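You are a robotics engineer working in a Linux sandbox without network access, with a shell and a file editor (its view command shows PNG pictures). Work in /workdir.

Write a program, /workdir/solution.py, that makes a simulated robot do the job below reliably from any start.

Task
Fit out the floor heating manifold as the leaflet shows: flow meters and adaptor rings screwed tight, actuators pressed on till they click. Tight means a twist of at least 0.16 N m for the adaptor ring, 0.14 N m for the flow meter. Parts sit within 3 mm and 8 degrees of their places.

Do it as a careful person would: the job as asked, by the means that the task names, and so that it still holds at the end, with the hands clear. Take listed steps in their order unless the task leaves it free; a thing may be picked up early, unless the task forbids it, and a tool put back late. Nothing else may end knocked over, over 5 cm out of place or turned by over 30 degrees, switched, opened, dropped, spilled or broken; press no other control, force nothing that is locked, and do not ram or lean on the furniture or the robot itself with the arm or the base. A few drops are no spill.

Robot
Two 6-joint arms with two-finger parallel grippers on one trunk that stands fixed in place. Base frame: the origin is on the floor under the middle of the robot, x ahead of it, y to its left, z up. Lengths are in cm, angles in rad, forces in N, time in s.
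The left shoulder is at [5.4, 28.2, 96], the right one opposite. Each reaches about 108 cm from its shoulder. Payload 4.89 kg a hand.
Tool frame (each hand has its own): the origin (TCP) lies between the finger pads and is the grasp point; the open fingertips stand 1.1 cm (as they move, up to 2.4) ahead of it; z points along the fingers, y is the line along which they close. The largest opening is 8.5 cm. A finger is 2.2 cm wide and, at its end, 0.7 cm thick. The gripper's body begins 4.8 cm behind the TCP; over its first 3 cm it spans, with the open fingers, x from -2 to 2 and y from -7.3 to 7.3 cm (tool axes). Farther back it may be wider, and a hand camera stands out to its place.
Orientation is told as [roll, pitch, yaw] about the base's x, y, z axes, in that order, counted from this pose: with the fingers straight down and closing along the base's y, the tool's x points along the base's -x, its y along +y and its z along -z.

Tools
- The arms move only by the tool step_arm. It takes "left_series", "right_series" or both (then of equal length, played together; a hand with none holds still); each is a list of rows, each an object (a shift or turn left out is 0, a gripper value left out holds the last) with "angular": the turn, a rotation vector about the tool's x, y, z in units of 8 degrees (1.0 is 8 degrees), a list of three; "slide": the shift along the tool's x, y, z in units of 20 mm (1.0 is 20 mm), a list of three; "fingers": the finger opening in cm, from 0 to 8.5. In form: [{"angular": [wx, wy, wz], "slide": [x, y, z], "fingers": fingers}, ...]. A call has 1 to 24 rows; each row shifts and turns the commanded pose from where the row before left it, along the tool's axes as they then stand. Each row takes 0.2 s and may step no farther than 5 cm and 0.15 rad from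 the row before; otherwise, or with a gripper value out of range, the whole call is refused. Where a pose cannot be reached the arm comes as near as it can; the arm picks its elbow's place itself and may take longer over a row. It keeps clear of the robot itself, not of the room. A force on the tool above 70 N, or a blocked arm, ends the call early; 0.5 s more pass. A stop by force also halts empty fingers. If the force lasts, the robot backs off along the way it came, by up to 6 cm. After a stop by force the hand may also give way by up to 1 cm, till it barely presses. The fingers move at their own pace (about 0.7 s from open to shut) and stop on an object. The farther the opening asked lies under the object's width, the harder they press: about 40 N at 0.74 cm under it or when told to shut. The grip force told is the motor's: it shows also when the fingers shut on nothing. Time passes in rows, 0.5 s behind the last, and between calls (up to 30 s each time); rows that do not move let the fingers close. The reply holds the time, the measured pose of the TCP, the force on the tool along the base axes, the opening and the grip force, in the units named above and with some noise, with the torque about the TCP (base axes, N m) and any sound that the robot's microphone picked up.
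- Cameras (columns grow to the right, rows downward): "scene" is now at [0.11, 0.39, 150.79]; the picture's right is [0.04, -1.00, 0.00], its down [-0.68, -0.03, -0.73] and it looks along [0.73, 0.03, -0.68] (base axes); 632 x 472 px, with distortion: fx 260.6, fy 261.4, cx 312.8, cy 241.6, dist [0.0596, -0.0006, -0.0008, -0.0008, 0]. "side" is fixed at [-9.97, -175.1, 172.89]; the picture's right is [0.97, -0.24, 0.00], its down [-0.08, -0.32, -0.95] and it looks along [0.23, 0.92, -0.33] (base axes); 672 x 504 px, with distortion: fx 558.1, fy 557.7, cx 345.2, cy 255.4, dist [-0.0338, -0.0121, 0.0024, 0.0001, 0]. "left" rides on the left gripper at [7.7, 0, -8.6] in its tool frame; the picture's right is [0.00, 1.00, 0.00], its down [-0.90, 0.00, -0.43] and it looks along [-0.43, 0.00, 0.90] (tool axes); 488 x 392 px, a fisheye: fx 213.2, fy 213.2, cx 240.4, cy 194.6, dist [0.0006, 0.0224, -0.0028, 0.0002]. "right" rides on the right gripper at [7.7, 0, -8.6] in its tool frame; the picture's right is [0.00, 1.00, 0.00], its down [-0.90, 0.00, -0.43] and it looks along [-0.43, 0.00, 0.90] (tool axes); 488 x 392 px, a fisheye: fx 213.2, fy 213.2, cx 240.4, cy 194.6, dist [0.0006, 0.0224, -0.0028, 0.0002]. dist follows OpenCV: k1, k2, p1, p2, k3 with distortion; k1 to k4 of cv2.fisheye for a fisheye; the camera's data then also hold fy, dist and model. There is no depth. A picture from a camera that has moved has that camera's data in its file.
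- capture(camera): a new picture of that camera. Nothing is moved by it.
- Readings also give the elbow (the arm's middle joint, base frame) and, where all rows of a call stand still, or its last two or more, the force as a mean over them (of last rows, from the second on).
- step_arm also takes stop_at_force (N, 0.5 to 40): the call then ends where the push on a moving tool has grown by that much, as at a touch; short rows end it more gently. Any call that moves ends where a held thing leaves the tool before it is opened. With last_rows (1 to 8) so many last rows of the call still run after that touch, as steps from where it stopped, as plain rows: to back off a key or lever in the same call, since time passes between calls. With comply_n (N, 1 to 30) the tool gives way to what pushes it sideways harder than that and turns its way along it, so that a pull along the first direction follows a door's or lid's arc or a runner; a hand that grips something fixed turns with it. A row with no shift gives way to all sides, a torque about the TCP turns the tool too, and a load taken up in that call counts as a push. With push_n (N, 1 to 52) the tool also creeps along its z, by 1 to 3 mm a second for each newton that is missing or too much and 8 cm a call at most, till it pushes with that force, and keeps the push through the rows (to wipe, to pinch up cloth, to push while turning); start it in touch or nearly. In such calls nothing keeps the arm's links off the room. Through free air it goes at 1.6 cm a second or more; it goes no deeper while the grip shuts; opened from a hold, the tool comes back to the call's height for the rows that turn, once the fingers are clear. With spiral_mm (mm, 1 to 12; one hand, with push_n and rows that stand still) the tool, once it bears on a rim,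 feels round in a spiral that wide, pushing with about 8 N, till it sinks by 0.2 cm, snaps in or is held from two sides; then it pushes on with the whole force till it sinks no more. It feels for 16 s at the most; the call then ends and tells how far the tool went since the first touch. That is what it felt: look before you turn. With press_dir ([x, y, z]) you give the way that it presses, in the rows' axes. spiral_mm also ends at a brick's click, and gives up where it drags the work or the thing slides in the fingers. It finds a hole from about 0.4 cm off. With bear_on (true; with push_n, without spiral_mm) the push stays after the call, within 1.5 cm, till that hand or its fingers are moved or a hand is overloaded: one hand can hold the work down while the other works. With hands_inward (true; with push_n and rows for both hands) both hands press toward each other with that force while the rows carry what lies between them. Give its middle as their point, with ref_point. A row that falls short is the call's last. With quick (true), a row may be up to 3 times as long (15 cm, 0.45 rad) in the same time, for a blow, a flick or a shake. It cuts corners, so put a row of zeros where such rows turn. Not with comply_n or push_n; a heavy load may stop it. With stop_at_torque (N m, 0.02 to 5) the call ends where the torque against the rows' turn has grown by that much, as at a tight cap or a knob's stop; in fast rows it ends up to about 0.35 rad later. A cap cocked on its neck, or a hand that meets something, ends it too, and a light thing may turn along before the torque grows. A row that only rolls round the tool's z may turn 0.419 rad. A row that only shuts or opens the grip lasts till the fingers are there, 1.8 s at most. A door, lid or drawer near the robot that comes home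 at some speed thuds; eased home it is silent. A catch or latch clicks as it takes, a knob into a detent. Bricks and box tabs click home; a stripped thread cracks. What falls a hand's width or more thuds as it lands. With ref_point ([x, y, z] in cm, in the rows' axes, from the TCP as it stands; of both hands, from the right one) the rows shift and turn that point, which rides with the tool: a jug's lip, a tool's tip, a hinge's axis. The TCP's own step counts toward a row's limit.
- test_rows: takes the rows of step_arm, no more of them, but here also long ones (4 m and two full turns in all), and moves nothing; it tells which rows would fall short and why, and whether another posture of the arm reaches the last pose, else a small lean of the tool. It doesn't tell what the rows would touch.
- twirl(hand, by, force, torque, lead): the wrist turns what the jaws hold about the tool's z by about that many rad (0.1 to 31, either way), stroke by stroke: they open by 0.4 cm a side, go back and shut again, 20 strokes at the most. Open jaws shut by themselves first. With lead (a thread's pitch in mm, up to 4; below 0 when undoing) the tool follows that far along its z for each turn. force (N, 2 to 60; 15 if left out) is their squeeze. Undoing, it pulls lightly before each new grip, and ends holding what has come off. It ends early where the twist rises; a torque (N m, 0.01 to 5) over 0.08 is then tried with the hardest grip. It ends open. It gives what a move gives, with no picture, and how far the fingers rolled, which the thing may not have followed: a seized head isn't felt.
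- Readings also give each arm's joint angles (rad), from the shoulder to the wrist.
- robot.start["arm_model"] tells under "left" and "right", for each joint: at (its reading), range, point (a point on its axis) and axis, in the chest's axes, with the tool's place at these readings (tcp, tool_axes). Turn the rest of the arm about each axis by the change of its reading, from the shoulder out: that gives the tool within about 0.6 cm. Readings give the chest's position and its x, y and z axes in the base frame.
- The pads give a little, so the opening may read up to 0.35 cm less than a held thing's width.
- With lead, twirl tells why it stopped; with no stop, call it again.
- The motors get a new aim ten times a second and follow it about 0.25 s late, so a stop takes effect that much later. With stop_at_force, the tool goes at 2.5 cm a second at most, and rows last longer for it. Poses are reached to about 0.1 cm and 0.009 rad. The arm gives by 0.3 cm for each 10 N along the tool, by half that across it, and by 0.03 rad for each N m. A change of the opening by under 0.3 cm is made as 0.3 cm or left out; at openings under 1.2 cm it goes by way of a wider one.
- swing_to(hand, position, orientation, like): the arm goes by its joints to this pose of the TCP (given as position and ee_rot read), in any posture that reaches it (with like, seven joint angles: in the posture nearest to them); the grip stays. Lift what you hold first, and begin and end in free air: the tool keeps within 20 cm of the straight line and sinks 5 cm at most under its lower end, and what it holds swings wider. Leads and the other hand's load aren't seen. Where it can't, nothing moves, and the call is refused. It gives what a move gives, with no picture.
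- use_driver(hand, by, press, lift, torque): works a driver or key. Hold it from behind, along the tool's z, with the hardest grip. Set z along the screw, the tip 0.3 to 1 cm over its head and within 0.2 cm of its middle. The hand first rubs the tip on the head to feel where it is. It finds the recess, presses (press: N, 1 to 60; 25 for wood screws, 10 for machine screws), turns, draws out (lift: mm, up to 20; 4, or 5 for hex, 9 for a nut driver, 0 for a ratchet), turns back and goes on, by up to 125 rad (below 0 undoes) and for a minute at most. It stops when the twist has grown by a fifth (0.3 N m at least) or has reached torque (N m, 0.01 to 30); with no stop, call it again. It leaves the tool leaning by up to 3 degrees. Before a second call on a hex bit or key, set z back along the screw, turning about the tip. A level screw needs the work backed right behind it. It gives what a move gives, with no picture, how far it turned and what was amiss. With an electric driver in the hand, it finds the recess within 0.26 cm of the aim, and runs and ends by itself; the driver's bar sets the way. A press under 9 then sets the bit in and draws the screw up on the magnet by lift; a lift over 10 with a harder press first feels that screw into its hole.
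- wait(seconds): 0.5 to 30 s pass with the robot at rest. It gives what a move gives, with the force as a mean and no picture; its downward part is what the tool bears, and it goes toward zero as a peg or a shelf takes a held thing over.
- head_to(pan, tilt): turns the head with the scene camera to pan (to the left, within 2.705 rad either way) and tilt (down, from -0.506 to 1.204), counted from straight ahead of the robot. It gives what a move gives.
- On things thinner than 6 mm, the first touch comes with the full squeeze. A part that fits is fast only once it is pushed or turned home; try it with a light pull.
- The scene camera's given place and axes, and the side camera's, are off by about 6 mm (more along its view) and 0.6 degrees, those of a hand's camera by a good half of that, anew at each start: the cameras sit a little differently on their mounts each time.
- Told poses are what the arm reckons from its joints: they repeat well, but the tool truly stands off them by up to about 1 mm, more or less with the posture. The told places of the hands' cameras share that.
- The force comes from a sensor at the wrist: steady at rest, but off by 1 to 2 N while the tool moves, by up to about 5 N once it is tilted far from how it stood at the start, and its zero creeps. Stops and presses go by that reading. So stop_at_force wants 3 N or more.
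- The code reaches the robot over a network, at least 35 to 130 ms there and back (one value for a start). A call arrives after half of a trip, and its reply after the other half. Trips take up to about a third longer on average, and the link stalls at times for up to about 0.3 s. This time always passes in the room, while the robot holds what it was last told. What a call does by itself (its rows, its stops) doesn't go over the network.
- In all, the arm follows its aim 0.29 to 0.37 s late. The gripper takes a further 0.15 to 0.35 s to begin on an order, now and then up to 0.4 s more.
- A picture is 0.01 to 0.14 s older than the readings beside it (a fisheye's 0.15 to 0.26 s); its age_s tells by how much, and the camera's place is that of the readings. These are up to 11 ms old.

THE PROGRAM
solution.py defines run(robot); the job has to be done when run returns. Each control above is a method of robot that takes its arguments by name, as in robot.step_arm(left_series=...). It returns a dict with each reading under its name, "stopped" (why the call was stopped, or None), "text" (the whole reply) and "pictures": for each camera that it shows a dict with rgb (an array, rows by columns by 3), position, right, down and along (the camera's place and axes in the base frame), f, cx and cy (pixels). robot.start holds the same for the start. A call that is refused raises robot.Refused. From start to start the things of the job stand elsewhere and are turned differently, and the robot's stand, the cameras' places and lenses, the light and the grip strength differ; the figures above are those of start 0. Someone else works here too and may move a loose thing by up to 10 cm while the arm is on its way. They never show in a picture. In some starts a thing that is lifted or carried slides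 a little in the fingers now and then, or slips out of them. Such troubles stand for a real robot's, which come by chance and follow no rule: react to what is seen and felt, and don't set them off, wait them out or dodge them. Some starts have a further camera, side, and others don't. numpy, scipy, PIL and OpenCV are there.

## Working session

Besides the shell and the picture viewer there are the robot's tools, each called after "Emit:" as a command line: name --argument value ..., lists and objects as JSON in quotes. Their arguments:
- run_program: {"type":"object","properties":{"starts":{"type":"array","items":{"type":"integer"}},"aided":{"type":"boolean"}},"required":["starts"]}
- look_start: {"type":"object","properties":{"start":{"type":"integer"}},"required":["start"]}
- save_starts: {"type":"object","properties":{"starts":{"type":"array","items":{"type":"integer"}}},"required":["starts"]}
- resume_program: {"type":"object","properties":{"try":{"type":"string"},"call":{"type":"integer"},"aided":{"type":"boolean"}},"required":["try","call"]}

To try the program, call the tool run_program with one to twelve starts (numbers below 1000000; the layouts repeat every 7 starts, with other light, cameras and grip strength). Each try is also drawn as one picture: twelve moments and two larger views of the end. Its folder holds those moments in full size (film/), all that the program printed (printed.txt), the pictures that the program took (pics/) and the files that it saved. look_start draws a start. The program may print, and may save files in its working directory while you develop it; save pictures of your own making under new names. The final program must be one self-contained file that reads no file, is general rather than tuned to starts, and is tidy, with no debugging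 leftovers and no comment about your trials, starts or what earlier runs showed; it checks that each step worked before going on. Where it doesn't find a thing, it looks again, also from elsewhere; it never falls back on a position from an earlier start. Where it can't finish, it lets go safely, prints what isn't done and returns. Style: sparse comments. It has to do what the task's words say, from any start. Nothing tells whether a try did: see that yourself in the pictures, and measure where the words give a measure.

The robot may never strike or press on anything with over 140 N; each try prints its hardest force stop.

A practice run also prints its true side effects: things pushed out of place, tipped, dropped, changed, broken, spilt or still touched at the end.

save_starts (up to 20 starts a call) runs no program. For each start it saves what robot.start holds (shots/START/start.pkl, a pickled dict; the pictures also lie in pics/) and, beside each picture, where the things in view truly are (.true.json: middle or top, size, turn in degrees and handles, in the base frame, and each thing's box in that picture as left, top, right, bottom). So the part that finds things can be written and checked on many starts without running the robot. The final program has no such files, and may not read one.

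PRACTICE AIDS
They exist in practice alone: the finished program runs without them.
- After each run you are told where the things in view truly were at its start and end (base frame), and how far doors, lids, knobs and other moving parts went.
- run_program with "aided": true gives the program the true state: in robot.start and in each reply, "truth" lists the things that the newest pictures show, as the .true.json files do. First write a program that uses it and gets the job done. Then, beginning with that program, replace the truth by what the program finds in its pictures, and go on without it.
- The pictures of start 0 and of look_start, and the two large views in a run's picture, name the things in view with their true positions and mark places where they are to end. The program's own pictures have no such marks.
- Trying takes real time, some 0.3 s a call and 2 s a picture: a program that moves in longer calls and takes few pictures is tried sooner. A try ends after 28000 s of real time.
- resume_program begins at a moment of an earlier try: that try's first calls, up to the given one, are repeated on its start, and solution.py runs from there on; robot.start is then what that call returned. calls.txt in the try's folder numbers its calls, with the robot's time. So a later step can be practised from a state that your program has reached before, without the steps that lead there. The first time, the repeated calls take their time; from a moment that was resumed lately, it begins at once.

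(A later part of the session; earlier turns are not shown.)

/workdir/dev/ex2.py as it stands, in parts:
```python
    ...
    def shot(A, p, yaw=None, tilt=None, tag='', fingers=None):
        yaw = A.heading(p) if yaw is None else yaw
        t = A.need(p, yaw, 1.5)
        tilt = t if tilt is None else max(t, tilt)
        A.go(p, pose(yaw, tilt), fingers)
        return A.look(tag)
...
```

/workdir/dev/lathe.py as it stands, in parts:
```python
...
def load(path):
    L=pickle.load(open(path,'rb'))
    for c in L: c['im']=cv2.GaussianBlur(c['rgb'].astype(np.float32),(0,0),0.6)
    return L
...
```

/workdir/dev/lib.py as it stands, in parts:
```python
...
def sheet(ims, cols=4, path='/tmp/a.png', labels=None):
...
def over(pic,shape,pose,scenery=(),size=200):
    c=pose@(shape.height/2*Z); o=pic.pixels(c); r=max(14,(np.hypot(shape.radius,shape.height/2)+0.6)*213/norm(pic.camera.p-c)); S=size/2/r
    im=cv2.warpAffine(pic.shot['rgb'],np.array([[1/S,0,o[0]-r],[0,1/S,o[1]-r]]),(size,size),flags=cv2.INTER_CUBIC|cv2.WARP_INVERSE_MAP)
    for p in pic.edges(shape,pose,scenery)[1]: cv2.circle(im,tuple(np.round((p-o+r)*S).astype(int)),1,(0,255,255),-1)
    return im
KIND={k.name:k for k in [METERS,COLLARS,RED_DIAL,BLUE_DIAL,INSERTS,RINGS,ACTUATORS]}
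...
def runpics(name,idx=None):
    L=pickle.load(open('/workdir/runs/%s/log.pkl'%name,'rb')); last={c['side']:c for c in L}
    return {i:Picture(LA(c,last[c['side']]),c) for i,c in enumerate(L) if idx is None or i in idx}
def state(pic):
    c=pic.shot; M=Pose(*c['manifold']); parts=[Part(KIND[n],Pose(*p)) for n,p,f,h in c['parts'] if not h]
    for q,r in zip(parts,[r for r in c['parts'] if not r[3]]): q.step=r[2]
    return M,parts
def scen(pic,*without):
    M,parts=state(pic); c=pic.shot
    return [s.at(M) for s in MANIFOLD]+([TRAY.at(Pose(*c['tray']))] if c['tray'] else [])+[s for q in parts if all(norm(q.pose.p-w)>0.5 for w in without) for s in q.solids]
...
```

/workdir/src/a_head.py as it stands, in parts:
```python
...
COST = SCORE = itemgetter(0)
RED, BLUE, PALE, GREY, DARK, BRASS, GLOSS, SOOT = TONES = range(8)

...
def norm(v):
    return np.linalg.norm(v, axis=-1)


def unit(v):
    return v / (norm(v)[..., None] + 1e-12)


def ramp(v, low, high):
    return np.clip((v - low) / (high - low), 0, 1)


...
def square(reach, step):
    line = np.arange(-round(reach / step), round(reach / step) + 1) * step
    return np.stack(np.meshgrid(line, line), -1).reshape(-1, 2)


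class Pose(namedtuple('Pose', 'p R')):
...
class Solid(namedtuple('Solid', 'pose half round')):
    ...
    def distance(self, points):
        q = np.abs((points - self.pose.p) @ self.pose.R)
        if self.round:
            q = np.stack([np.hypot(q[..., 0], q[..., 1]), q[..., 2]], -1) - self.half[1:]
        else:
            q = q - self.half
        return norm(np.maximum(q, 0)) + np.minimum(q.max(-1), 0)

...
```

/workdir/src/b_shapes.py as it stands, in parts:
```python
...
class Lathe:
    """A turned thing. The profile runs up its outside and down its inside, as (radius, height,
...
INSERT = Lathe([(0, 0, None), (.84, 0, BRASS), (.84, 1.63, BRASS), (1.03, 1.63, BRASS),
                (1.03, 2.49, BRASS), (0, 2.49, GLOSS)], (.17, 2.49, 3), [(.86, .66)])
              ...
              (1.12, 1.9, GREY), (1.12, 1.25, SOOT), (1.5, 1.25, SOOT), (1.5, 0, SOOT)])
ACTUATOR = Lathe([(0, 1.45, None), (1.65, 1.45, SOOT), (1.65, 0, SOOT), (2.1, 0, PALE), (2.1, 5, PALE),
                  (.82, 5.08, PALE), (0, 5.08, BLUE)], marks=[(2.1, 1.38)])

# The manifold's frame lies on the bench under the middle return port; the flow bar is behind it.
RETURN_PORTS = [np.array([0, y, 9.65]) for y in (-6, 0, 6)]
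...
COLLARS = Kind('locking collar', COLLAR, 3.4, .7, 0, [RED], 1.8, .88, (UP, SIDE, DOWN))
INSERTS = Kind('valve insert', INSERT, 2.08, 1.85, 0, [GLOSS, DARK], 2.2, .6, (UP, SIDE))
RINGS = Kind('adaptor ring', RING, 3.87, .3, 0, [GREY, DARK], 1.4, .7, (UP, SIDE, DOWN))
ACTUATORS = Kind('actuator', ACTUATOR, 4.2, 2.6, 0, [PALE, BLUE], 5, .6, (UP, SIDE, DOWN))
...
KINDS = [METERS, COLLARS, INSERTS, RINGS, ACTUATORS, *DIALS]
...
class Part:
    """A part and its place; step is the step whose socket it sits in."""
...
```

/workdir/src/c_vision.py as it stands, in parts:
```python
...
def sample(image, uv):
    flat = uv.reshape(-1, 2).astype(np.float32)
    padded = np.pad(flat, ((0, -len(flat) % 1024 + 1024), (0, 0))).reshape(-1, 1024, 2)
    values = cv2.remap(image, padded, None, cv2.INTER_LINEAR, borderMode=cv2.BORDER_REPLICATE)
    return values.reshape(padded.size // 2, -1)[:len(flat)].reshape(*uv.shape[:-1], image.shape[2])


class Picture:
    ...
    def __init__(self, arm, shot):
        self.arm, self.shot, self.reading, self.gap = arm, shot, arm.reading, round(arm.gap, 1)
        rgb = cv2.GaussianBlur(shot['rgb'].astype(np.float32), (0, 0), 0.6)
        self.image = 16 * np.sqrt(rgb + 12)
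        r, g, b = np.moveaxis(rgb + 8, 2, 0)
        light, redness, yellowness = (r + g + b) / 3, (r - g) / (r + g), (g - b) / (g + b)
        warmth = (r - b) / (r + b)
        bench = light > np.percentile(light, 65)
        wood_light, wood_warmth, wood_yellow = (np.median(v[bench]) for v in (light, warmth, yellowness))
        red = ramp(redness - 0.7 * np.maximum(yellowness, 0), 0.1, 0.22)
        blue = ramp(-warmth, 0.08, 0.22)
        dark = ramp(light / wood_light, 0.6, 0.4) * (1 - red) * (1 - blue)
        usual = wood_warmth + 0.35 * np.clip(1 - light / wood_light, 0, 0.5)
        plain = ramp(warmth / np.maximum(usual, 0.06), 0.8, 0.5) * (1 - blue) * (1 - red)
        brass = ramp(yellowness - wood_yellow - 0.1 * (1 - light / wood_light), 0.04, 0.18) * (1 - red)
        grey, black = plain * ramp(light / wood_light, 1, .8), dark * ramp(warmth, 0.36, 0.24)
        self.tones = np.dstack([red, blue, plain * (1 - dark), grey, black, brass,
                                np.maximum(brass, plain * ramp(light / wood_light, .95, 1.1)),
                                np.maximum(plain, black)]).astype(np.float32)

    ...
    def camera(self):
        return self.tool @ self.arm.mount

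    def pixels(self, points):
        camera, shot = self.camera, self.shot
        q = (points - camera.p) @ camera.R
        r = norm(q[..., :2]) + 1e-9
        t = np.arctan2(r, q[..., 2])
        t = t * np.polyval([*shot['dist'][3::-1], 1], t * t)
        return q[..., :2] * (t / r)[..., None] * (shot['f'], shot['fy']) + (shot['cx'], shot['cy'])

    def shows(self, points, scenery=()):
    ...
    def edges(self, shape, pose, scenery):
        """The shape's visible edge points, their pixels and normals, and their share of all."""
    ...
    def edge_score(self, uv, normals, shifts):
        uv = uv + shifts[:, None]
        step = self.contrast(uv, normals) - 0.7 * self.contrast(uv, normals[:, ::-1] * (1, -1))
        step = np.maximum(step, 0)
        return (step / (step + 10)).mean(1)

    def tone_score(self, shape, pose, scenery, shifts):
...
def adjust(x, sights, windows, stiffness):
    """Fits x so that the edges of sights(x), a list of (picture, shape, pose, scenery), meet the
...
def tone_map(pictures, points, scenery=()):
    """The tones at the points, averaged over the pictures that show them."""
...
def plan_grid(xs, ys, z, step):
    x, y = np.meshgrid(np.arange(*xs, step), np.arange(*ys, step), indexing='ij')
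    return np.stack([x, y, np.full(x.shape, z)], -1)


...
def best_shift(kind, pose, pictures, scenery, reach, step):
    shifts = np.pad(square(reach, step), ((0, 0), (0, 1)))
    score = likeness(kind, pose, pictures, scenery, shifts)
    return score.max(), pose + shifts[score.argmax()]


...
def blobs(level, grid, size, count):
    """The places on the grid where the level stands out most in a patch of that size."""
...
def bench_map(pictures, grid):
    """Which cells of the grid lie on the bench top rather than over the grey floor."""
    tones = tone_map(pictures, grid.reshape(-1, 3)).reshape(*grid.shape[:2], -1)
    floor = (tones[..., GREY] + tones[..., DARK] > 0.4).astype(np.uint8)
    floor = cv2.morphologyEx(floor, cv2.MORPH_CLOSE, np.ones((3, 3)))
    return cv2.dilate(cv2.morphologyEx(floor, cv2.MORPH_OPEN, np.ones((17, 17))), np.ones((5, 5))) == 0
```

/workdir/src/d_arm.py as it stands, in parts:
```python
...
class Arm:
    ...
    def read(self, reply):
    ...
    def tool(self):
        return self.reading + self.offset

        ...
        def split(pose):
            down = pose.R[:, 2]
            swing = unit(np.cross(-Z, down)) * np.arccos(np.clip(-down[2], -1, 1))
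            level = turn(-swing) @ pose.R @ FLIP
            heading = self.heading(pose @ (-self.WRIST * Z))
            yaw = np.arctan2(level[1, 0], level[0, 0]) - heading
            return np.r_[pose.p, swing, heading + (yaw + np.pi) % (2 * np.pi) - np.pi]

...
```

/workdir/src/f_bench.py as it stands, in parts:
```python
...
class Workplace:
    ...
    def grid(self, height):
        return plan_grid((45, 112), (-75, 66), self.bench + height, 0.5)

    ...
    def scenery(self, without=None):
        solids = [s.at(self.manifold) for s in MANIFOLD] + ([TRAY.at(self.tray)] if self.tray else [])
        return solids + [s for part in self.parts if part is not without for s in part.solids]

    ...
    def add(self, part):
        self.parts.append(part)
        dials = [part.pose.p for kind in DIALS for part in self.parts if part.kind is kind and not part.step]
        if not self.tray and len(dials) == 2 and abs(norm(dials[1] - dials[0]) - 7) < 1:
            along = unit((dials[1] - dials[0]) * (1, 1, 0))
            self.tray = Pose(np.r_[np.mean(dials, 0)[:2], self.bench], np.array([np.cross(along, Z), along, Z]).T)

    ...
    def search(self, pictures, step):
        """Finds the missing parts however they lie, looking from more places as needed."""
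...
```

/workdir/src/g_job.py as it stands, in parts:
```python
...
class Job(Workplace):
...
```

View /tmp/a.png

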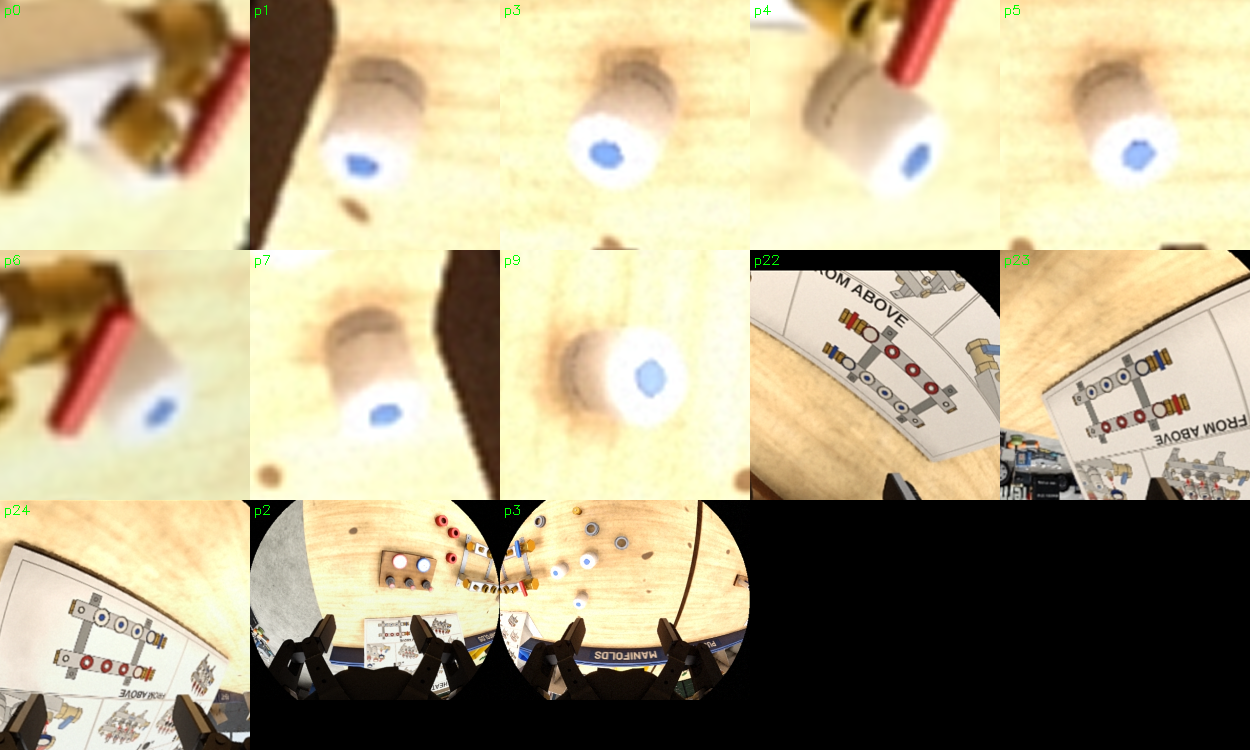

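```bash
cd /workdir; for s in 16 13; do echo == $s; grep -B9 -A14 "TROUBLE" runs/014_start$s/notes.txt | cut -c1-200; done; echo; grep "stroke " runs/014_start15/notes.txt | head -18 | cut -c1-130; for s in 16 17 13 15 7 10 12 18; do echo -n "$s: "; grep " hold" runs/014_start$s/notes.txt | awk '{printf "%s ", $5}'; grep -c spiral runs/014_start$s/notes.txt; done; grep -h "heard" runs/014*/notes.txt | grep -v snap
```

```text
== 16
1199.1 #506 p70 plan actuator left 0.14 tilt 0.0 1.0
1206.0 #509 p71 locate actuator 1.06 [-0.1  0.   0. ]
1211.8 #511 p71 at grip [-0.02  0.02  0.04] [0.5 0.  0. ]
1219.0 #515 p72 hold 0.1 0.59
1219.0 #515 p72 socket [ 0.   -0.04] 0.78
1222.1 #516 p72     [reply] stopped in row 12 (left hand): the force on the tool changed by as much as was asked; the commanded pose now l 
1222.1 #516 p72 put [-0.07  0.07  0.63] [-1.6  1.4 -0.3] TRUE [ 0.16 -0.1  -0.07] tilt 1 yaw -107.0
1228.6 #517 p72     [reply] stopped in row 8 (left hand): it sank and bears again, or is held from two sides; the commanded pose is now th 
1228.6 #517 p72 spiral [-0.42  0.26  0.46] [-0.3  0.6  2.6] stopped in row 8 (left hand): it sank and bears again, or is held from two sides; the commanded pose is now the measured one
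1228.6 #517 p72 TROUBLE the actuator did not go in
1237.0 #520 p72     [reply] stopped in row 12 (left hand): the force on the tool changed by as much as was asked; the commanded pose now l 
1259.1 #539 p82 missing actuator
1259.1 #539 p82 candidates [0.65 0.72 0.79 1.14 1.3 ]
1281.2 #546 p85 examined [86.7  41.5  76.42] [0.44 0.47 0.81 1.25] [1.56 1.57 3.14 0.  ] actuator [86.64 41.43 73.92] [0. 0. 1.]
1281.2 #546 p85 plan actuator left 0.04 tilt 0.0 1.0
1287.5 #548 p86 locate actuator 1.02 [0. 0. 0.]
1293.2 #550 p86 at grip [-0.01  0.07 -0.02] [0.7 0.2 0.2]
1300.4 #554 p87 hold 0.2 0.59
1300.4 #554 p87 socket [ 0.02 -0.02] 0.76
1303.6 #555 p87     [reply] stopped in row 12 (left hand): the force on the tool changed by as much as was asked; the commanded pose now l 
1303.6 #555 p87 put [-0.1   0.07  0.3 ] [-0.4  0.7  0.9] TRUE [ 0.17 -0.14  0.16] tilt 0 yaw -107.0
1311.1 #556 p87     [reply] stopped in row 8 (left hand): it sank and bears again, or is held from two sides; the commanded pose is now th 
1311.1 #556 p87 spiral [-0.29  0.02  0.32] [2.2 1.1 1.5] stopped in row 8 (left hand): it sank and bears again, or is held from two sides; the commanded pose is now the measured one
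1316.2 #560 p88 socket [-0.01 -0.01] 0.7
== 13
1232.5 #500 p70 plan actuator left 0.15 tilt 0.0 1.0
1239.8 #503 p71 locate actuator 0.9 [-0.2 -0.1  0. ]
1245.7 #505 p71 at grip [-0.01 -0.02 -0.01] [-1.3  0.2  0.8]
1253.0 #509 p72 hold 0.3 0.55
1253.0 #509 p72 socket [-0.01 -0.  ] 0.79
1256.2 #510 p72     [reply] stopped in row 12 (left hand): the force on the tool changed by as much as was asked; the commanded pose now l 
1256.2 #510 p72 put [-0.08  0.08  0.65] [-3.1  1.7  0.1] TRUE [ 0.12 -0.19  0.1 ] tilt 1 yaw -152.0
1266.1 #511 p72     [reply] stopped in row 8 (left hand): it sank and bears again, or is held from two sides; the commanded pose is now th 
1266.1 #511 p72 spiral [-0.33  0.08  0.4 ] [1.3 0.6 0.8] stopped in row 8 (left hand): it sank and bears again, or is held from two sides; the commanded pose is now the measured one
1266.1 #511 p72 TROUBLE the actuator did not go in
1274.8 #514 p72     [reply] stopped in row 12 (left hand): the force on the tool changed by as much as was asked; the commanded pose now l 
1298.5 #533 p82 missing actuator
1298.5 #533 p82 candidates [0.5  0.59 0.61 0.93 0.96]
1323.0 #539 p85 examined [88.7  33.2  76.53] [0.3  0.33 0.55 0.96] [1.59 1.62 3.14 0.  ] actuator [88.6  33.27 74.03] [0. 0. 1.]
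1323.0 #539 p85 plan actuator left 0.05 tilt 0.0 1.0
1329.5 #541 p86 locate actuator 0.85 [-0.1  0.   0. ]
1335.4 #543 p86 at grip [0.05 0.   0.03] [-0.8  0.2  0.8]
1342.5 #547 p87 hold 0.2 0.56
1342.5 #547 p87 socket [-0.01  0.  ] 0.79
1345.8 #548 p87     [reply] stopped in row 12 (left hand): the force on the tool changed by as much as was asked; the commanded pose now l heard: snap
1345.8 #548 p87 put [-0.13  0.06  0.2 ] [-6.4  3.2 -5.7] TRUE [ 0.05 -0.07  0.05] tilt 0 yaw -152.0
1349.6 #551 p88 verify -0.15 1.21 TRUE [-0.09  0.    0.08] tilt 0 yaw -152.0
1349.6 #551 p88 plan actuator left 0.23 tilt 0.18 1.0
1353.0 #553 p89 locate actuator 0.71 [0.1 0.1 0. ]

 126.5 #60 p24 stroke 2.32 [ 0.03 -0.05  0.04  0.01  0.03  0.02] [-2.   1.5  0. ] [-4.1  0.8 -1.9] 0.09 2.45 TRUE [ -3.64 -16.98  
 140.2 #65 p24 stroke 4.64 [ 0.04  0.   -0.05 -0.01  0.01  0.07] [-1.6  1.3  0.2] [-3.1  1.  -1.8] 0.1 2.45 TRUE [ -3.64 -16.98  -
 153.9 #70 p24 stroke 6.96 [-0.01 -0.   -0.05  0.02  0.    0.04] [-0.5  0.9  0.5] [-5.2 -0.2  3.1] 0.1 2.45 TRUE [ -3.64 -16.98  -
 165.8 #74 p24 stroke 9.27 [-0.01  0.04 -0.05 -0.03 -0.01  0.  ] [-0.6 -0.2  0.5] [-2.9  0.6 -1.2] 0.08 2.45 TRUE [ -3.64 -16.98  
 179.8 #79 p24 stroke 11.59 [ 0.02 -0.03 -0.01 -0.02  0.03 -0.01] [-2.3  1.4  0.3] [-2.9  1.1 -1.5] 0.06 2.45 TRUE [ -3.64 -16.98 
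 193.4 #84 p24 stroke 13.91 [-0.02 -0.01 -0.02  0.   -0.01  0.02] [-0.8  0.8  0.1] [-3.4  1.9 -1.9] 0.01 2.45 TRUE [ -3.64 -16.98 
 207.0 #89 p24 stroke 16.22 [-0.01 -0.   -0.01 -0.02  0.02  0.06] [-0.1 -0.1  0.2] [-5.6 -1.4  4.7] 0.1 2.45 TRUE [ -3.64 -16.98  
 222.6 #94 p24 stroke 18.4 [-0.01 -0.   -0.02 -0.04  0.01  0.01] [-1.5  1.2  0.2] [-3.8  0.  -1.2] -0.04 2.45 TRUE [ -3.64 -16.98 
 264.8 #115 p28 stroke 2.03 [ 0.    0.01 -0.04 -0.01  0.05  0.01] [-1.1  2.5  0.7] [-5.1  3.8  5.4] 0.04 2.48 TRUE [-0.04  0.02  0
 276.0 #119 p28 stroke 4.05 [ 0.01 -0.01 -0.01  0.05  0.02  0.04] [-2.   1.2  0.3] [-5.2  1.6  4.8] 0.05 2.48 TRUE [-0.04  0.02  0
 287.2 #123 p28 stroke 6.08 [ 0.04 -0.08 -0.04  0.06  0.04  0.  ] [-2.3  1.8  0.4] [-6.2  1.9  4.6] 0.05 2.48 TRUE [-0.04  0.02  0
 298.2 #127 p28 stroke 8.11 [ 0.01 -0.02  0.02 -0.01  0.02  0.03] [-2.1  2.1  0.5] [-6.5  1.8  5.9] 0.07 2.48 TRUE [-0.04  0.02  0
 309.6 #131 p28 stroke 10.13 [-0.02  0.01 -0.02 -0.03  0.01  0.03] [-0.5  0.4  0.1] [-5.2  2.   4.1] 0.06 2.45 TRUE [-0.04  0.02  
 320.8 #135 p28 stroke 12.16 [-0.   -0.05  0.02  0.05  0.02  0.04] [-2.   1.7  0.3] [-5.9  1.5  5.9] 0.07 2.48 TRUE [-0.04  0.02  
 331.6 #139 p28 stroke 14.18 [-0.01 -0.03 -0.03  0.06  0.03  0.04] [-1.4  0.9 -0.1] [-6.7  1.2  1.6] 0.05 2.48 TRUE [-0.04  0.02  
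 342.9 #143 p28 stroke 16.21 [ 0.01 -0.06  0.03  0.01  0.03  0.02] [-2.2  1.8  0.9] [-5.4  2.5  5.1] 0.06 2.48 TRUE [-0.04  0.02  
 358.1 #148 p28 stroke 18.24 [ 0.03 -0.04 -0.03 -0.01  0.02  0.01] [-2.2  2.4  0.3] [-6.6  2.2  5.5] 0.03 2.48 TRUE [-0.04  0.02  
 366.9 #152 p28 stroke 18.51 [0.   0.01 0.02 0.01 0.04 0.  ] [-1.2  1.7  0.6] [-0.1 -0.4  1.3] -0.14 2.48 TRUE [-0.04  0.02  0.05]
16: 0.0 -0.05 0.05 -0.05 0.15 0.1 0.05 0.05 0.05 -0.1 0.05 0.0 0.05 -0.3 0.1 0.2 -0.35 0.0 2
17: 0.15 0.1 -0.15 -0.05 -0.05 -0.05 0.05 -0.05 0.05 -0.15 0.0 0.05 0.1 0.05 0.1 0.0 -0.05 2
13: 0.0 0.0 0.05 0.0 -0.05 0.05 0.0 -0.1 0.0 0.1 0.0 0.1 0.1 0.05 0.3 0.2 -0.15 0.05 1
15: 0.1 0.05 0.0 0.1 0.15 0.05 0.05 0.05 0.0 0.2 0.0 0.0 0.0 0.2 0.0 0.05 0.1 2
7: -0.05 0.05 0.05 0.1 0.0 0.0 0.1 0.0 0.1 0.1 0.1 -0.1 0.35 0.3 0.1 0.0 1
10: 0.0 0.0 0.05 0.05 0.05 0.0 0.1 0.15 0.2 0.0 0.0 0.05 0.05 -0.05 -0.45 1
12: -0.05 -0.15 0.0 0.1 0.0 -0.05 0.0 0.1 0.05 -0.35 0.0 0.2 0.0 0.0 0.1 0.0 0.15 0
18: 0.15 0.05 0.05 0.05 -0.05 0.05 0.05 0.0 -0.05 0.15 0.1 0.0 0.0 0.2 0.05 0.15 0.0 0
```

```bash
cd /workdir; nproc; cat > dev/b1.py <<'E'
exec(open('/workdir/dev/lib.py').read())
import re as _re
from multiprocessing import Pool
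def one(run):
    out=[]
    idx={}
    for l in open('/workdir/runs/%s/notes.txt'%run):
        m=_re.search(r' p(\d+) locate (.*?) ([\d.]+) \[',l)
        if m: idx[int(m[1])]=m[2]
    P=runpics(run,idx)
    for i,name in idx.items():
        p=P[i]; kind=KIND[name]; M,parts=state(p)
        tip=p.tool.p
        part=min((q for q in parts if q.kind is kind),key=lambda q:norm((q.pose.p-tip)[:2]))
        if part.pose.p[2]>78: continue
        ts=[np.array(t['centre']) for t in p.shot['truth'] if name in t['name']]
        if not ts: continue
        t=min(ts,key=lambda t:norm(t-part.middle))
        if norm(t-part.middle)>1: continue
        sc=scen(p,part.pose.p); r=[]
        for dz in (0,74-M.p[2]):
            score,pose=best_shift(kind,part.pose+dz*Z,[p],sc,1.0,.1)
            x,_=adjust([0,0],lambda x:[(p,kind.shape,pose+(*x,0),sc)],(2,1.4),1)
            e=(pose+(*x,0))@(kind.shape.height/2*Z)-t-(M.p-(79.5,round((M.p[1]-8.5)/10)*10+8.5,0))*(1,1,0)
            u=unit((p.camera.p-t)*(1,1,0)); r+=[e@u,e@np.cross(Z,u)]
        out.append((name,score,*r))
    return out
if __name__=='__main__':
    runs=[r.split('/')[-1] for r in sorted(glob.glob('/workdir/runs/01[34]_*'))]
    R=sum(Pool(4).map(one,runs),[])
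    for k in KIND:
        a=np.array([r[1:] for r in R if r[0]==k]); print(k.ljust(18),len(a),'mean',a.mean(0),'sd',a.std(0),'max',np.abs(a).max(0),'minscore',a[:,0].min().round(2))
E
OMP_NUM_THREADS=1 python dev/b1.py; python - <<'E'
import pickle
L=pickle.load(open('/workdir/runs/013_start0/log.pkl','rb'))
seen={}
for c in L[:12]:
    for t in c['truth']: seen[t['name']]=t
for t in seen.values(): print(t)
E
```

```text
2
flow meter         24 mean [ 1.03 -0.06 -0.02 -0.01 -0.02] sd [0.08 0.05 0.05 0.05 0.05] max [1.2  0.2  0.11 0.11 0.11] minscore 0.91
locking collar     36 mean [ 1.06 -0.04 -0.01 -0.01 -0.02] sd [0.04 0.04 0.04 0.04 0.04] max [1.12 0.1  0.09 0.12 0.09] minscore 0.98
red thermometer    12 mean [ 1.06 -0.04 -0.03  0.02 -0.03] sd [0.03 0.04 0.04 0.05 0.04] max [1.11 0.11 0.09 0.13 0.09] minscore 1.01
blue thermometer   11 mean [ 1.13 -0.01 -0.02  0.03 -0.02] sd [0.05 0.03 0.04 0.04 0.04] max [1.21 0.08 0.09 0.07 0.09] minscore 1.06
valve insert       40 mean [ 1.2   0.   -0.03  0.03 -0.03] sd [0.17 0.05 0.04 0.04 0.04] max [1.39 0.15 0.09 0.13 0.1 ] minscore 0.81
adaptor ring       36 mean [ 1.01 -0.03 -0.02 -0.   -0.02] sd [0.09 0.04 0.04 0.04 0.04] max [1.18 0.11 0.11 0.1  0.1 ] minscore 0.78
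actuator           37 mean [ 0.94  0.09 -0.06  0.12 -0.05] sd [0.14 0.11 0.04 0.1  0.04] max [1.24 0.26 0.14 0.25 0.14] minscore 0.71
{'name': 'valve insert', 'centre': [73.1, 10.7, 75.5], 'size': [2.1, 2.1, 3.0], 'yaw': -54.0, 'tilt': 0, 'foot_top_z': [74.0, 77.0]}
{'name': 'locking collar', 'centre': [68.3, -33.7, 75.1], 'size': [3.3, 3.3, 2.2], 'yaw': -51.0, 'tilt': 0, 'foot_top_z': [74.0, 76.2]}
{'name': 'red thermometer', 'centre': [92.7, -26.7, 76.2], 'size': [3.9, 3.9, 3.3], 'yaw': -101.0, 'tilt': 0, 'foot_top_z': [74.6, 77.9]}
{'name': 'blue thermometer', 'centre': [94.0, -19.9, 76.2], 'size': [3.9, 3.9, 3.3], 'yaw': -101.0, 'tilt': 0, 'foot_top_z': [74.6, 77.9]}
{'name': 'adaptor ring', 'centre': [81.3, 19.7, 74.9], 'size': [3.8, 3.8, 1.9], 'yaw': -63.0, 'tilt': 0, 'foot_top_z': [74.0, 75.9]}
{'name': 'zone actuator', 'centre': [86.3, 29.2, 76.6], 'size': [4.2, 4.2, 5.2], 'yaw': -91.0, 'tilt': 0, 'foot_top_z': [74.0, 79.2]}
{'name': 'flow meter', 'centre': [98.8, -24.3, 78.8], 'size': [2.5, 2.5, 6.4], 'yaw': -101.0, 'tilt': 0, 'foot_top_z': [75.6, 82.0]}
```

```bash
cd /workdir; cat > dev/v1.py <<'E'
exec(open('/workdir/dev/lib.py').read())
ims=[];lab=[]
for run,idx in (('014_start16',(71,83,84,85)),('014_start13',(71,83))):
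    P=runpics(run,idx)
    for i,p in P.items():
        M,parts=state(p)
        t=min((np.array(t['centre']) for t in p.shot['truth'] if 'actuator' in t['name']),key=lambda t:norm((t-p.tool.p)[:2]) if i==71 else norm(t[:2]-((86.7,41.4) if '16' in run else (88.6,33.2))))
        pose=Pose(t-2.6*Z+(M.p-(79.5,-1.5,74)),UPRIGHT)
        ims.append(over(p,ACTUATOR,pose,(),400)); lab.append('%s p%d'%(run,i))
sheet(ims,3,labels=lab)
E
python dev/v1.py
```

```text
(no output)
```

View /tmp/a.png

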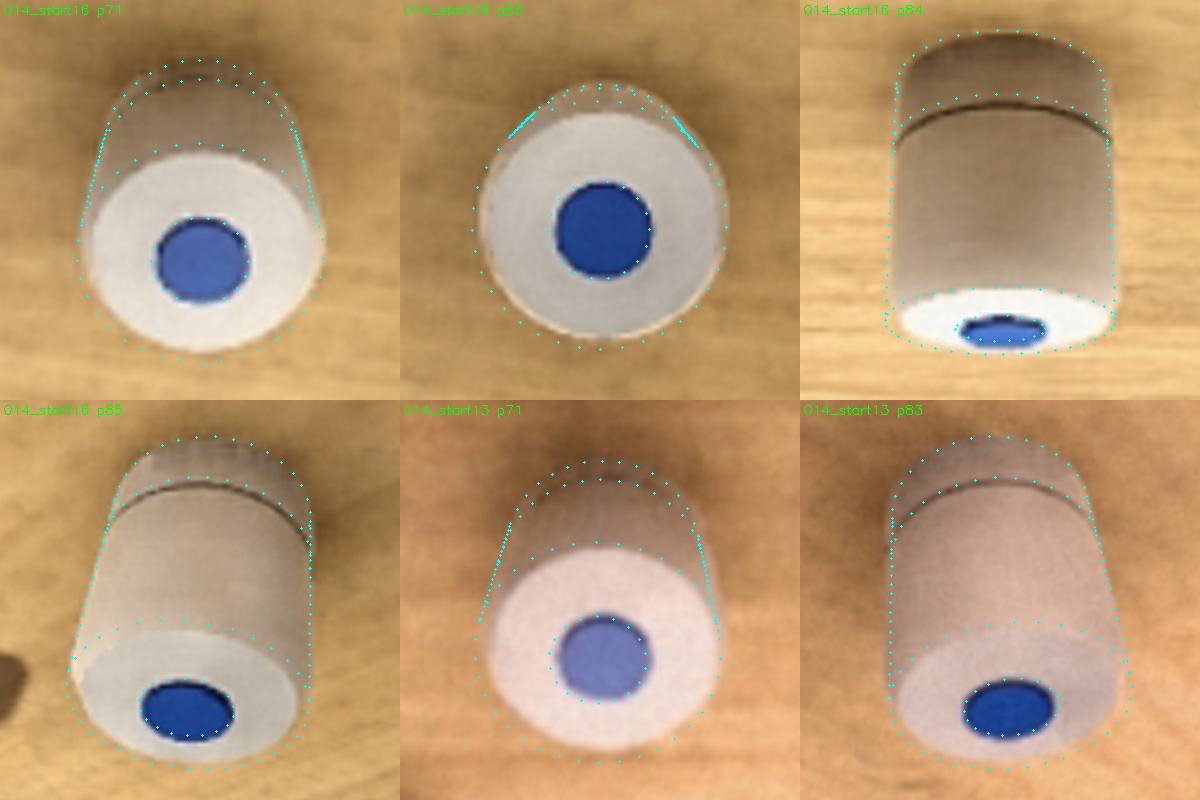

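```bash
cd /workdir; cat > dev/b2.py <<'E'
exec(open('/workdir/dev/lib.py').read())
import re as _re
data=[]
for run in [r.split('/')[-1] for r in sorted(glob.glob('/workdir/runs/01[34]_*'))]:
    idx=[]
    for l in open('/workdir/runs/%s/notes.txt'%run):
        m=_re.search(r' p(\d+) locate actuator',l)
        if m: idx.append(int(m[1]))
        m=_re.search(r' p(\d+) examined .* actuator.*\[0. 0. 1.\]',l)
        if m: idx+=[int(m[1])-k for k in range(3)]
    for i,p in runpics(run,idx).items():
        M,parts=state(p)
        ts=[np.array(t['centre']) for t in p.shot['truth'] if 'actuator' in t['name'] and t['centre'][2]<78]
        if not ts: continue
        t=min(ts,key=lambda t:norm(t-p.tool@(8*Z)))
        if norm(t-p.camera.p)>26: continue
        data.append([p,Pose(t-2.6*Z+(M.p-(79.5,round((M.p[1]-8.5)/10)*10+8.5,74)),UPRIGHT)])
print(len(data))
def shape(rw,zw,rt,zt,rb,zb,zg):
    return Lathe([(0,1.45,None),(1.65,1.45,SOOT),(1.65,0,SOOT),(rw,0,PALE),(rw,zw,PALE),(rt,zt,PALE),(rb,zt,PALE),(rb,zb,BLUE),(0,zb,BLUE)],marks=[(rw,zg)])
def score(x):
    S=shape(*x); tot=0
    for p,pose in data:
        _,uv,n,_=p.edges(S,pose,())
        tot+=p.edge_score(uv,n,square(1.5,.5)).max()
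    return tot/len(data)
x=np.array([2.1,4.7,1.9,5.0,.8,5.2,1.45]); best=score(x); print(best)
for d in (.1,.05,.03):
    for k in range(7):
        for s in (1,-1):
            while True:
                y=x.copy(); y[k]+=s*d; v=score(y)
                if v<=best: break
                x,best=y,v
    print(x,best)
print('old',score([2.1,4.99,2.09,5,.82,5.08,1.38]))
E
OMP_NUM_THREADS=1 python dev/b2.py
```

```text
56
0.5523041
[2.1  4.8  1.9  5.1  0.8  5.2  1.45] 0.55570024
[2.15 4.65 1.9  5.   0.8  5.1  1.4 ] 0.5634178
[2.15 4.62 1.93 5.03 0.8  5.1  1.43] 0.56517214
old 0.5059415
```

```bash
cd /workdir; python - <<'E'
s=open('src/b_shapes.py').read()
old=s[s.index("ACTUATOR = Lathe"):s.index("# The manifold's frame")]
new='''ACTUATOR = Lathe([(0, 1.45, None), (1.65, 1.45, SOOT), (1.65, 0, SOOT), (2.1, 0, PALE), (2.1, 4.68, PALE),
                  (1.9, 5.04, PALE), (.8, 5.04, PALE), (.8, 5.18, BLUE), (0, 5.18, BLUE)],
                 (1.9, 4.68, 5.04), [(2.1, 1.46)])

'''
s=s.replace(old,new)
open('src/b_shapes.py','w').write(s)
E
OMP_NUM_THREADS=1 python dev/b1.py | tail -1
cat > dev/v2.py <<'E'
exec(open('/workdir/dev/lib.py').read())
P=runpics('014_start7',list(range(0,10))+[22]+list(range(89,99)))
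M,parts=state(P[22]); sc=scen(P[22])
for idx in (range(10),range(89,99)):
    Q=[P[i] for i in idx]
    pose=Pose(np.array([72.6,37,M.p[2]]),UPRIGHT)
    print(best_shift(INSERTS,pose,Q,sc,.5,.1))
    g=plan_grid((70,76),(34,40.1),M.p[2]+2.2,.5)
    tm=tone_map(Q,g.reshape(-1,3),sc).reshape(*g.shape[:2],-1)
    print(tm[...,[GLOSS,DARK]].sum(-1)[2:10,2:11])
    for p in Q:
        if p.shows((pose@(1.5*Z))[None])[0]:
            _,uv,n,sh=p.edges(INSERT,pose,sc)
            print(p.arm.side,norm(p.camera.p-pose.p).round(),sh.round(2),p.edge_score(uv,n,square(1,.5)).max().round(2),p.tone_score(INSERT,pose,sc,square(1,.5)).max().round(2), sample(p.shot['rgb'],p.pixels(pose@[(0.5,0,2.49),(4,4,0)])).tolist())
E
python dev/v2.py
```

```text
actuator           37 mean [ 1.07  0.06 -0.05  0.1  -0.04] sd [0.14 0.06 0.04 0.08 0.04] max [1.34 0.18 0.12 0.3  0.12] minscore 0.84
(np.float64(0.7115337556232525), Pose(p=array([72.6 , 36.9 , 73.87]), R=array([[1., 0., 0.],
       [0., 1., 0.],
       [0., 0., 1.]])))
[[0.1  0.11 0.13 0.12 0.11 0.11 0.12 0.1  0.09]
 [0.17 0.23 0.26 0.16 0.14 0.24 0.19 0.14 0.13]
 [0.28 0.42 0.4  0.29 0.35 0.17 0.23 0.19 0.2 ]
 [0.27 0.51 0.36 0.38 0.31 0.42 0.09 0.21 0.22]
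 [0.18 0.37 0.41 0.34 0.42 0.42 0.15 0.21 0.2 ]
 [0.16 0.29 0.43 0.34 0.22 0.15 0.33 0.18 0.18]
 [0.12 0.21 0.32 0.31 0.28 0.29 0.21 0.16 0.17]
 [0.11 0.14 0.17 0.19 0.17 0.15 0.15 0.12 0.11]]
left 35.0 1.0 0.65 0.61 [[251, 253, 251], [254, 233, 171]]
left 34.0 1.0 0.61 0.19 [[254, 255, 221], [254, 232, 167]]
left 38.0 1.0 0.58 0.46 [[255, 255, 189], [254, 253, 195]]
right 65.0 1.0 0.7 0.84 [[251, 226, 136], [245, 254, 220]]
left 41.0 1.0 0.57 0.29 [[251, 252, 211], [253, 255, 206]]
left 37.0 1.0 0.55 0.58 [[255, 254, 252], [255, 255, 212]]
(np.float64(0.6950250496808491), Pose(p=array([72.6 , 36.9 , 73.87]), R=array([[1., 0., 0.],
       [0., 1., 0.],
       [0., 0., 1.]])))
[[0.19 0.2  0.21 0.2  0.2  0.18 0.18 0.16 0.16]
 [0.25 0.32 0.32 0.24 0.24 0.31 0.26 0.19 0.22]
 [0.33 0.46 0.4  0.31 0.32 0.22 0.28 0.27 0.27]
 [0.31 0.53 0.39 0.35 0.24 0.35 0.15 0.3  0.3 ]
 [0.27 0.45 0.42 0.3  0.36 0.32 0.2  0.28 0.28]
 [0.18 0.35 0.48 0.35 0.2  0.2  0.36 0.24 0.24]
 [0.17 0.28 0.41 0.39 0.34 0.35 0.25 0.23 0.23]
 [0.17 0.19 0.23 0.24 0.22 0.2  0.19 0.17 0.16]]
left 35.0 1.0 0.66 0.59 [[254, 252, 252], [255, 245, 180]]
left 34.0 1.0 0.58 0.19 [[255, 255, 225], [255, 238, 171]]
left 38.0 1.0 0.59 0.44 [[255, 255, 189], [255, 255, 200]]
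right 64.0 1.0 0.72 0.86 [[251, 226, 139], [247, 255, 223]]
left 41.0 1.0 0.53 0.26 [[255, 255, 221], [255, 254, 221]]
left 37.0 1.0 0.55 0.55 [[255, 254, 252], [253, 253, 202]]
```

```bash
cd /workdir; python - <<'E'
s=open('src/a_head.py').read()
s=s.replace("RED, BLUE, PALE, GREY, DARK, BRASS, GLOSS, SOOT = TONES = range(8)","RED, BLUE, PALE, GREY, DARK, BRASS, GLOSS, SOOT, ODD = TONES = range(9)")
open('src/a_head.py','w').write(s)
s=open('src/c_vision.py').read()
s=s.replace("""        self.tones = np.dstack([red, blue, plain * (1 - dark), grey, black, brass,
                                np.maximum(brass, plain * ramp(light / wood_light, .95, 1.1)),
                                np.maximum(plain, black)]).astype(np.float32)""","""        gloss = np.maximum(brass, plain * ramp(light / wood_light, .95, 1.1))
        odd = ramp(norm(self.image - cv2.medianBlur(cv2.convertScaleAbs(self.image), 51)), 12, 45)
        self.tones = np.dstack([red, blue, plain * (1 - dark), grey, black, brass, gloss,
                                np.maximum(plain, black), odd]).astype(np.float32)""")
open('src/c_vision.py','w').write(s)
E
cat > dev/e1.py <<'E'
exec(open('/workdir/dev/lib.py').read())
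from multiprocessing import Pool
class FR:
    def __init__(s,n=0): s.start=pickle.load(open('/workdir/shots/%d/start.pkl'%n,'rb'))
def load(run):
    L=pickle.load(open('/workdir/runs/%s/log.pkl'%run,'rb'))
    P=runpics(run,range(23)); J=Job(FR()); J.manifold=Pose(*P[22].shot['manifold']); Q=[P[i] for i in range(10)]
    J.on_bench=bench_map(Q,J.grid(0))
    T={}
    for i in range(22):
        for t in P[i].shot['truth']: T[tuple(t['centre'])]=t
    off=(J.manifold.p-(79.5,round((J.manifold.p[1]-8.5)/10)*10+8.5,74))
    parts=[Part(k,Pose(np.r_[t['centre'][:2],t['foot_top_z'][0]]+off,UPRIGHT)) for t in T.values() for k in KINDS if k.name in t['name']]
    return J,Q,parts
RUNS=[r.split('/')[-1] for r in sorted(glob.glob('/workdir/runs/01[1-4]_*'))]
RUNS=list({r.split('_')[1]:r for r in RUNS}.values())
def one(run):
    J,Q,parts=load(run); out=[]
    for q in parts:
        if q.kind in DIALS: J.add(q)
    J.parts=[]
    sc=J.scenery()
    for kind in (COLLARS,INSERTS,RINGS,ACTUATORS):
        for tones,h in ((kind.tones,kind.band),([ODD],kind.shape.height*.6)):
            g=J.grid(h); lv=np.zeros(g.shape[:2]); lv[J.on_bench]=tone_map(Q,g[J.on_bench],sc)[:,tones].sum(1)
            B=[b for b in blobs(lv,g,kind.shape.radius,200) if min(s.distance(b) for s in sc)>.3 and b[0]<107]
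            false=[all(norm((b-q.pose.p)[:2])>3.5 for q in parts) for b in B]
            for q in parts:
                if q.kind is kind:
                    d=[np.abs((b-q.pose.p)[:2]).max() for b in B]; k=int(np.argmin(d))
                    out.append((run,kind.name,tones==[ODD],d[k],sum(false[:k]),k))
    return out
if __name__=='__main__':
    R=sum(Pool(2).map(one,RUNS),[]); print(RUNS)
    for k in KIND:
        for odd in (0,1):
            a=np.array([r[3:] for r in R if r[1]==k and r[2]==odd])
            if len(a): print(k,odd,len(a),'dist',np.sort(a[:,0])[-6:],'falserank',np.sort(a[:,1])[-6:],'rank',np.sort(a[:,2])[-4:])
E
OMP_NUM_THREADS=1 python dev/e1.py
```

```text
['013_start0', '013_start1', '011_start3', '013_start4', '014_start12', '014_start13', '012_start14', '014_start15', '014_start16', '014_start17', '014_start18', '012_start19', '013_start5', '014_start10', '014_start7']
locking collar 0 45 dist [0.28 0.31 0.32 0.36 0.36 0.42] falserank [0. 0. 0. 0. 0. 0.] rank [2. 2. 2. 2.]
locking collar 1 45 dist [0.42 0.42 0.52 0.6  0.65 0.7 ] falserank [0. 0. 0. 0. 0. 0.] rank [5. 6. 7. 8.]
valve insert 0 45 dist [0.41 0.42 0.42 0.43 0.47 0.98] falserank [ 1.  1.  2.  2.  3. 32.] rank [ 6.  6.  7. 38.]
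valve insert 1 45 dist [0.74 0.77 0.79 0.8  0.92 0.97] falserank [14. 15. 15. 16. 16. 18.] rank [26. 28. 28. 29.]
adaptor ring 0 45 dist [0.46 0.52 0.57 0.63 0.68 0.7 ] falserank [2. 2. 2. 2. 4. 4.] rank [4. 4. 5. 6.]
adaptor ring 1 45 dist [0.46 0.48 0.52 0.54 0.56 0.63] falserank [0. 0. 0. 0. 0. 0.] rank [5. 5. 5. 6.]
actuator 0 45 dist [0.48 0.52 0.6  0.6  0.61 0.66] falserank [0. 0. 0. 0. 0. 0.] rank [2. 2. 2. 2.]
actuator 1 45 dist [1.08 1.14 1.28 1.7  2.48 2.64] falserank [ 2.  2.  3.  3.  5. 13.] rank [ 9. 12. 16. 25.]
```

```bash
cd /workdir; cat > dev/e2.py <<'E'
exec(open('/workdir/dev/e1.py').read().split("def one")[0])
V={'tone':lambda t,o:t,'prod':lambda t,o:t*(.2+o),'sum':lambda t,o:(t+o)/2,'sqrt':lambda t,o:np.sqrt(t*o)}
def one(run):
    J,Q,parts=load(run); out=[]
    for q in parts:
        if q.kind in DIALS: J.add(q)
    J.parts=[]
    sc=J.scenery()
    for kind in (COLLARS,INSERTS,RINGS,ACTUATORS):
        g=J.grid(kind.band); tm=np.zeros((*g.shape[:2],9)); tm[J.on_bench]=tone_map(Q,g[J.on_bench],sc)
        for name,f in V.items():
            lv=f(tm[...,kind.tones].sum(-1),tm[...,ODD])
            B=[b for b in blobs(lv,g,kind.shape.radius,200) if min(s.distance(b) for s in sc)>.3 and b[0]<107]
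            false=[all(norm((b-q.pose.p)[:2])>3.5 for q in parts) for b in B]
            for q in parts:
                if q.kind is kind:
                    d=[np.abs((b-q.pose.p)[:2]).max() for b in B]; k=int(np.argmin(d))
                    out.append((run,kind.name,name,d[k],sum(false[:k]),k))
    return out
if __name__=='__main__':
    R=sum(Pool(2).map(one,RUNS),[])
    for k in KIND:
        for v in V:
            a=np.array([r[3:] for r in R if r[1]==k and r[2]==v])
            if len(a): print(k,v,len(a),'dist',np.sort(a[:,0])[-4:],'falserank',np.sort(a[:,1])[-6:],'rank',np.sort(a[:,2])[-4:])
E
OMP_NUM_THREADS=1 python dev/e2.py
```

```text
locking collar tone 45 dist [0.32 0.36 0.36 0.42] falserank [0. 0. 0. 0. 0. 0.] rank [2. 2. 2. 2.]
locking collar prod 45 dist [0.31 0.32 0.36 0.42] falserank [0. 0. 0. 0. 0. 0.] rank [2. 2. 2. 2.]
locking collar sum 45 dist [0.32 0.36 0.37 0.42] falserank [0. 0. 0. 0. 0. 0.] rank [2. 2. 2. 2.]
locking collar sqrt 45 dist [0.32 0.36 0.37 0.42] falserank [0. 0. 0. 0. 0. 0.] rank [2. 2. 2. 2.]
valve insert tone 45 dist [0.42 0.43 0.47 0.98] falserank [ 1.  1.  2.  2.  3. 32.] rank [ 6.  6.  7. 38.]
valve insert prod 45 dist [0.47 0.48 0.49 0.52] falserank [ 2.  2.  6.  6.  7. 20.] rank [ 8. 11. 14. 28.]
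valve insert sum 45 dist [0.77 0.79 0.8  0.92] falserank [ 1.  1.  5.  5.  6. 16.] rank [10. 11. 14. 26.]
valve insert sqrt 45 dist [0.47 0.48 0.49 0.58] falserank [ 1.  1.  4.  4.  6. 14.] rank [ 7.  8. 12. 21.]
adaptor ring tone 45 dist [0.57 0.63 0.68 0.7 ] falserank [2. 2. 2. 2. 4. 4.] rank [4. 4. 5. 6.]
adaptor ring prod 45 dist [0.57 0.63 0.68 0.7 ] falserank [0. 1. 1. 1. 1. 1.] rank [2. 3. 3. 3.]
adaptor ring sum 45 dist [0.57 0.63 0.68 0.7 ] falserank [0. 0. 0. 0. 0. 0.] rank [2. 2. 2. 2.]
adaptor ring sqrt 45 dist [0.57 0.63 0.68 0.7 ] falserank [0. 0. 0. 0. 0. 1.] rank [2. 2. 2. 3.]
actuator tone 45 dist [0.6  0.6  0.61 0.66] falserank [0. 0. 0. 0. 0. 0.] rank [2. 2. 2. 2.]
actuator prod 45 dist [0.46 0.46 0.46 0.66] falserank [0. 0. 0. 0. 0. 0.] rank [2. 3. 3. 3.]
actuator sum 45 dist [0.6  0.6  0.61 0.66] falserank [0. 0. 0. 0. 0. 0.] rank [2. 2. 3. 3.]
actuator sqrt 45 dist [0.54 0.6  0.61 0.66] falserank [0. 0. 0. 0. 0. 0.] rank [3. 3. 3. 3.]
```

```bash
cd /workdir; cat > dev/v3.py <<'E'
exec(open('/workdir/dev/e1.py').read().split("def one")[0])
ims=[]
for run in ('014_start7','014_start10'):
    J,Q,parts=load(run)
    for q in parts:
        if q.kind in DIALS: J.add(q)
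    J.parts=[]
    sc=J.scenery(); kind=INSERTS
    g=J.grid(kind.band); tm=np.zeros((*g.shape[:2],9)); tm[J.on_bench]=tone_map(Q,g[J.on_bench],sc)
    lv=np.sqrt(tm[...,kind.tones].sum(-1)*tm[...,ODD])
    im=cv2.resize(np.dstack([np.clip(lv*255,0,255)]*3).astype(np.uint8),None,fx=4,fy=4,interpolation=0)
    im[cv2.resize(J.on_bench.astype(np.uint8),None,fx=4,fy=4,interpolation=0)==0]=(0,0,90)
    B=[b for b in blobs(lv,g,kind.shape.radius,200) if min(s.distance(b) for s in sc)>.3][:30]
    for k,b in enumerate(B): cv2.putText(im,str(k),(int((b[1]+75)*8)+6,int((b[0]-45)*8)),0,.45,(255,0,0),1)
    ims.append(im)
sheet(ims,1)
E
python dev/v3.py
```

```text
(no output)
```

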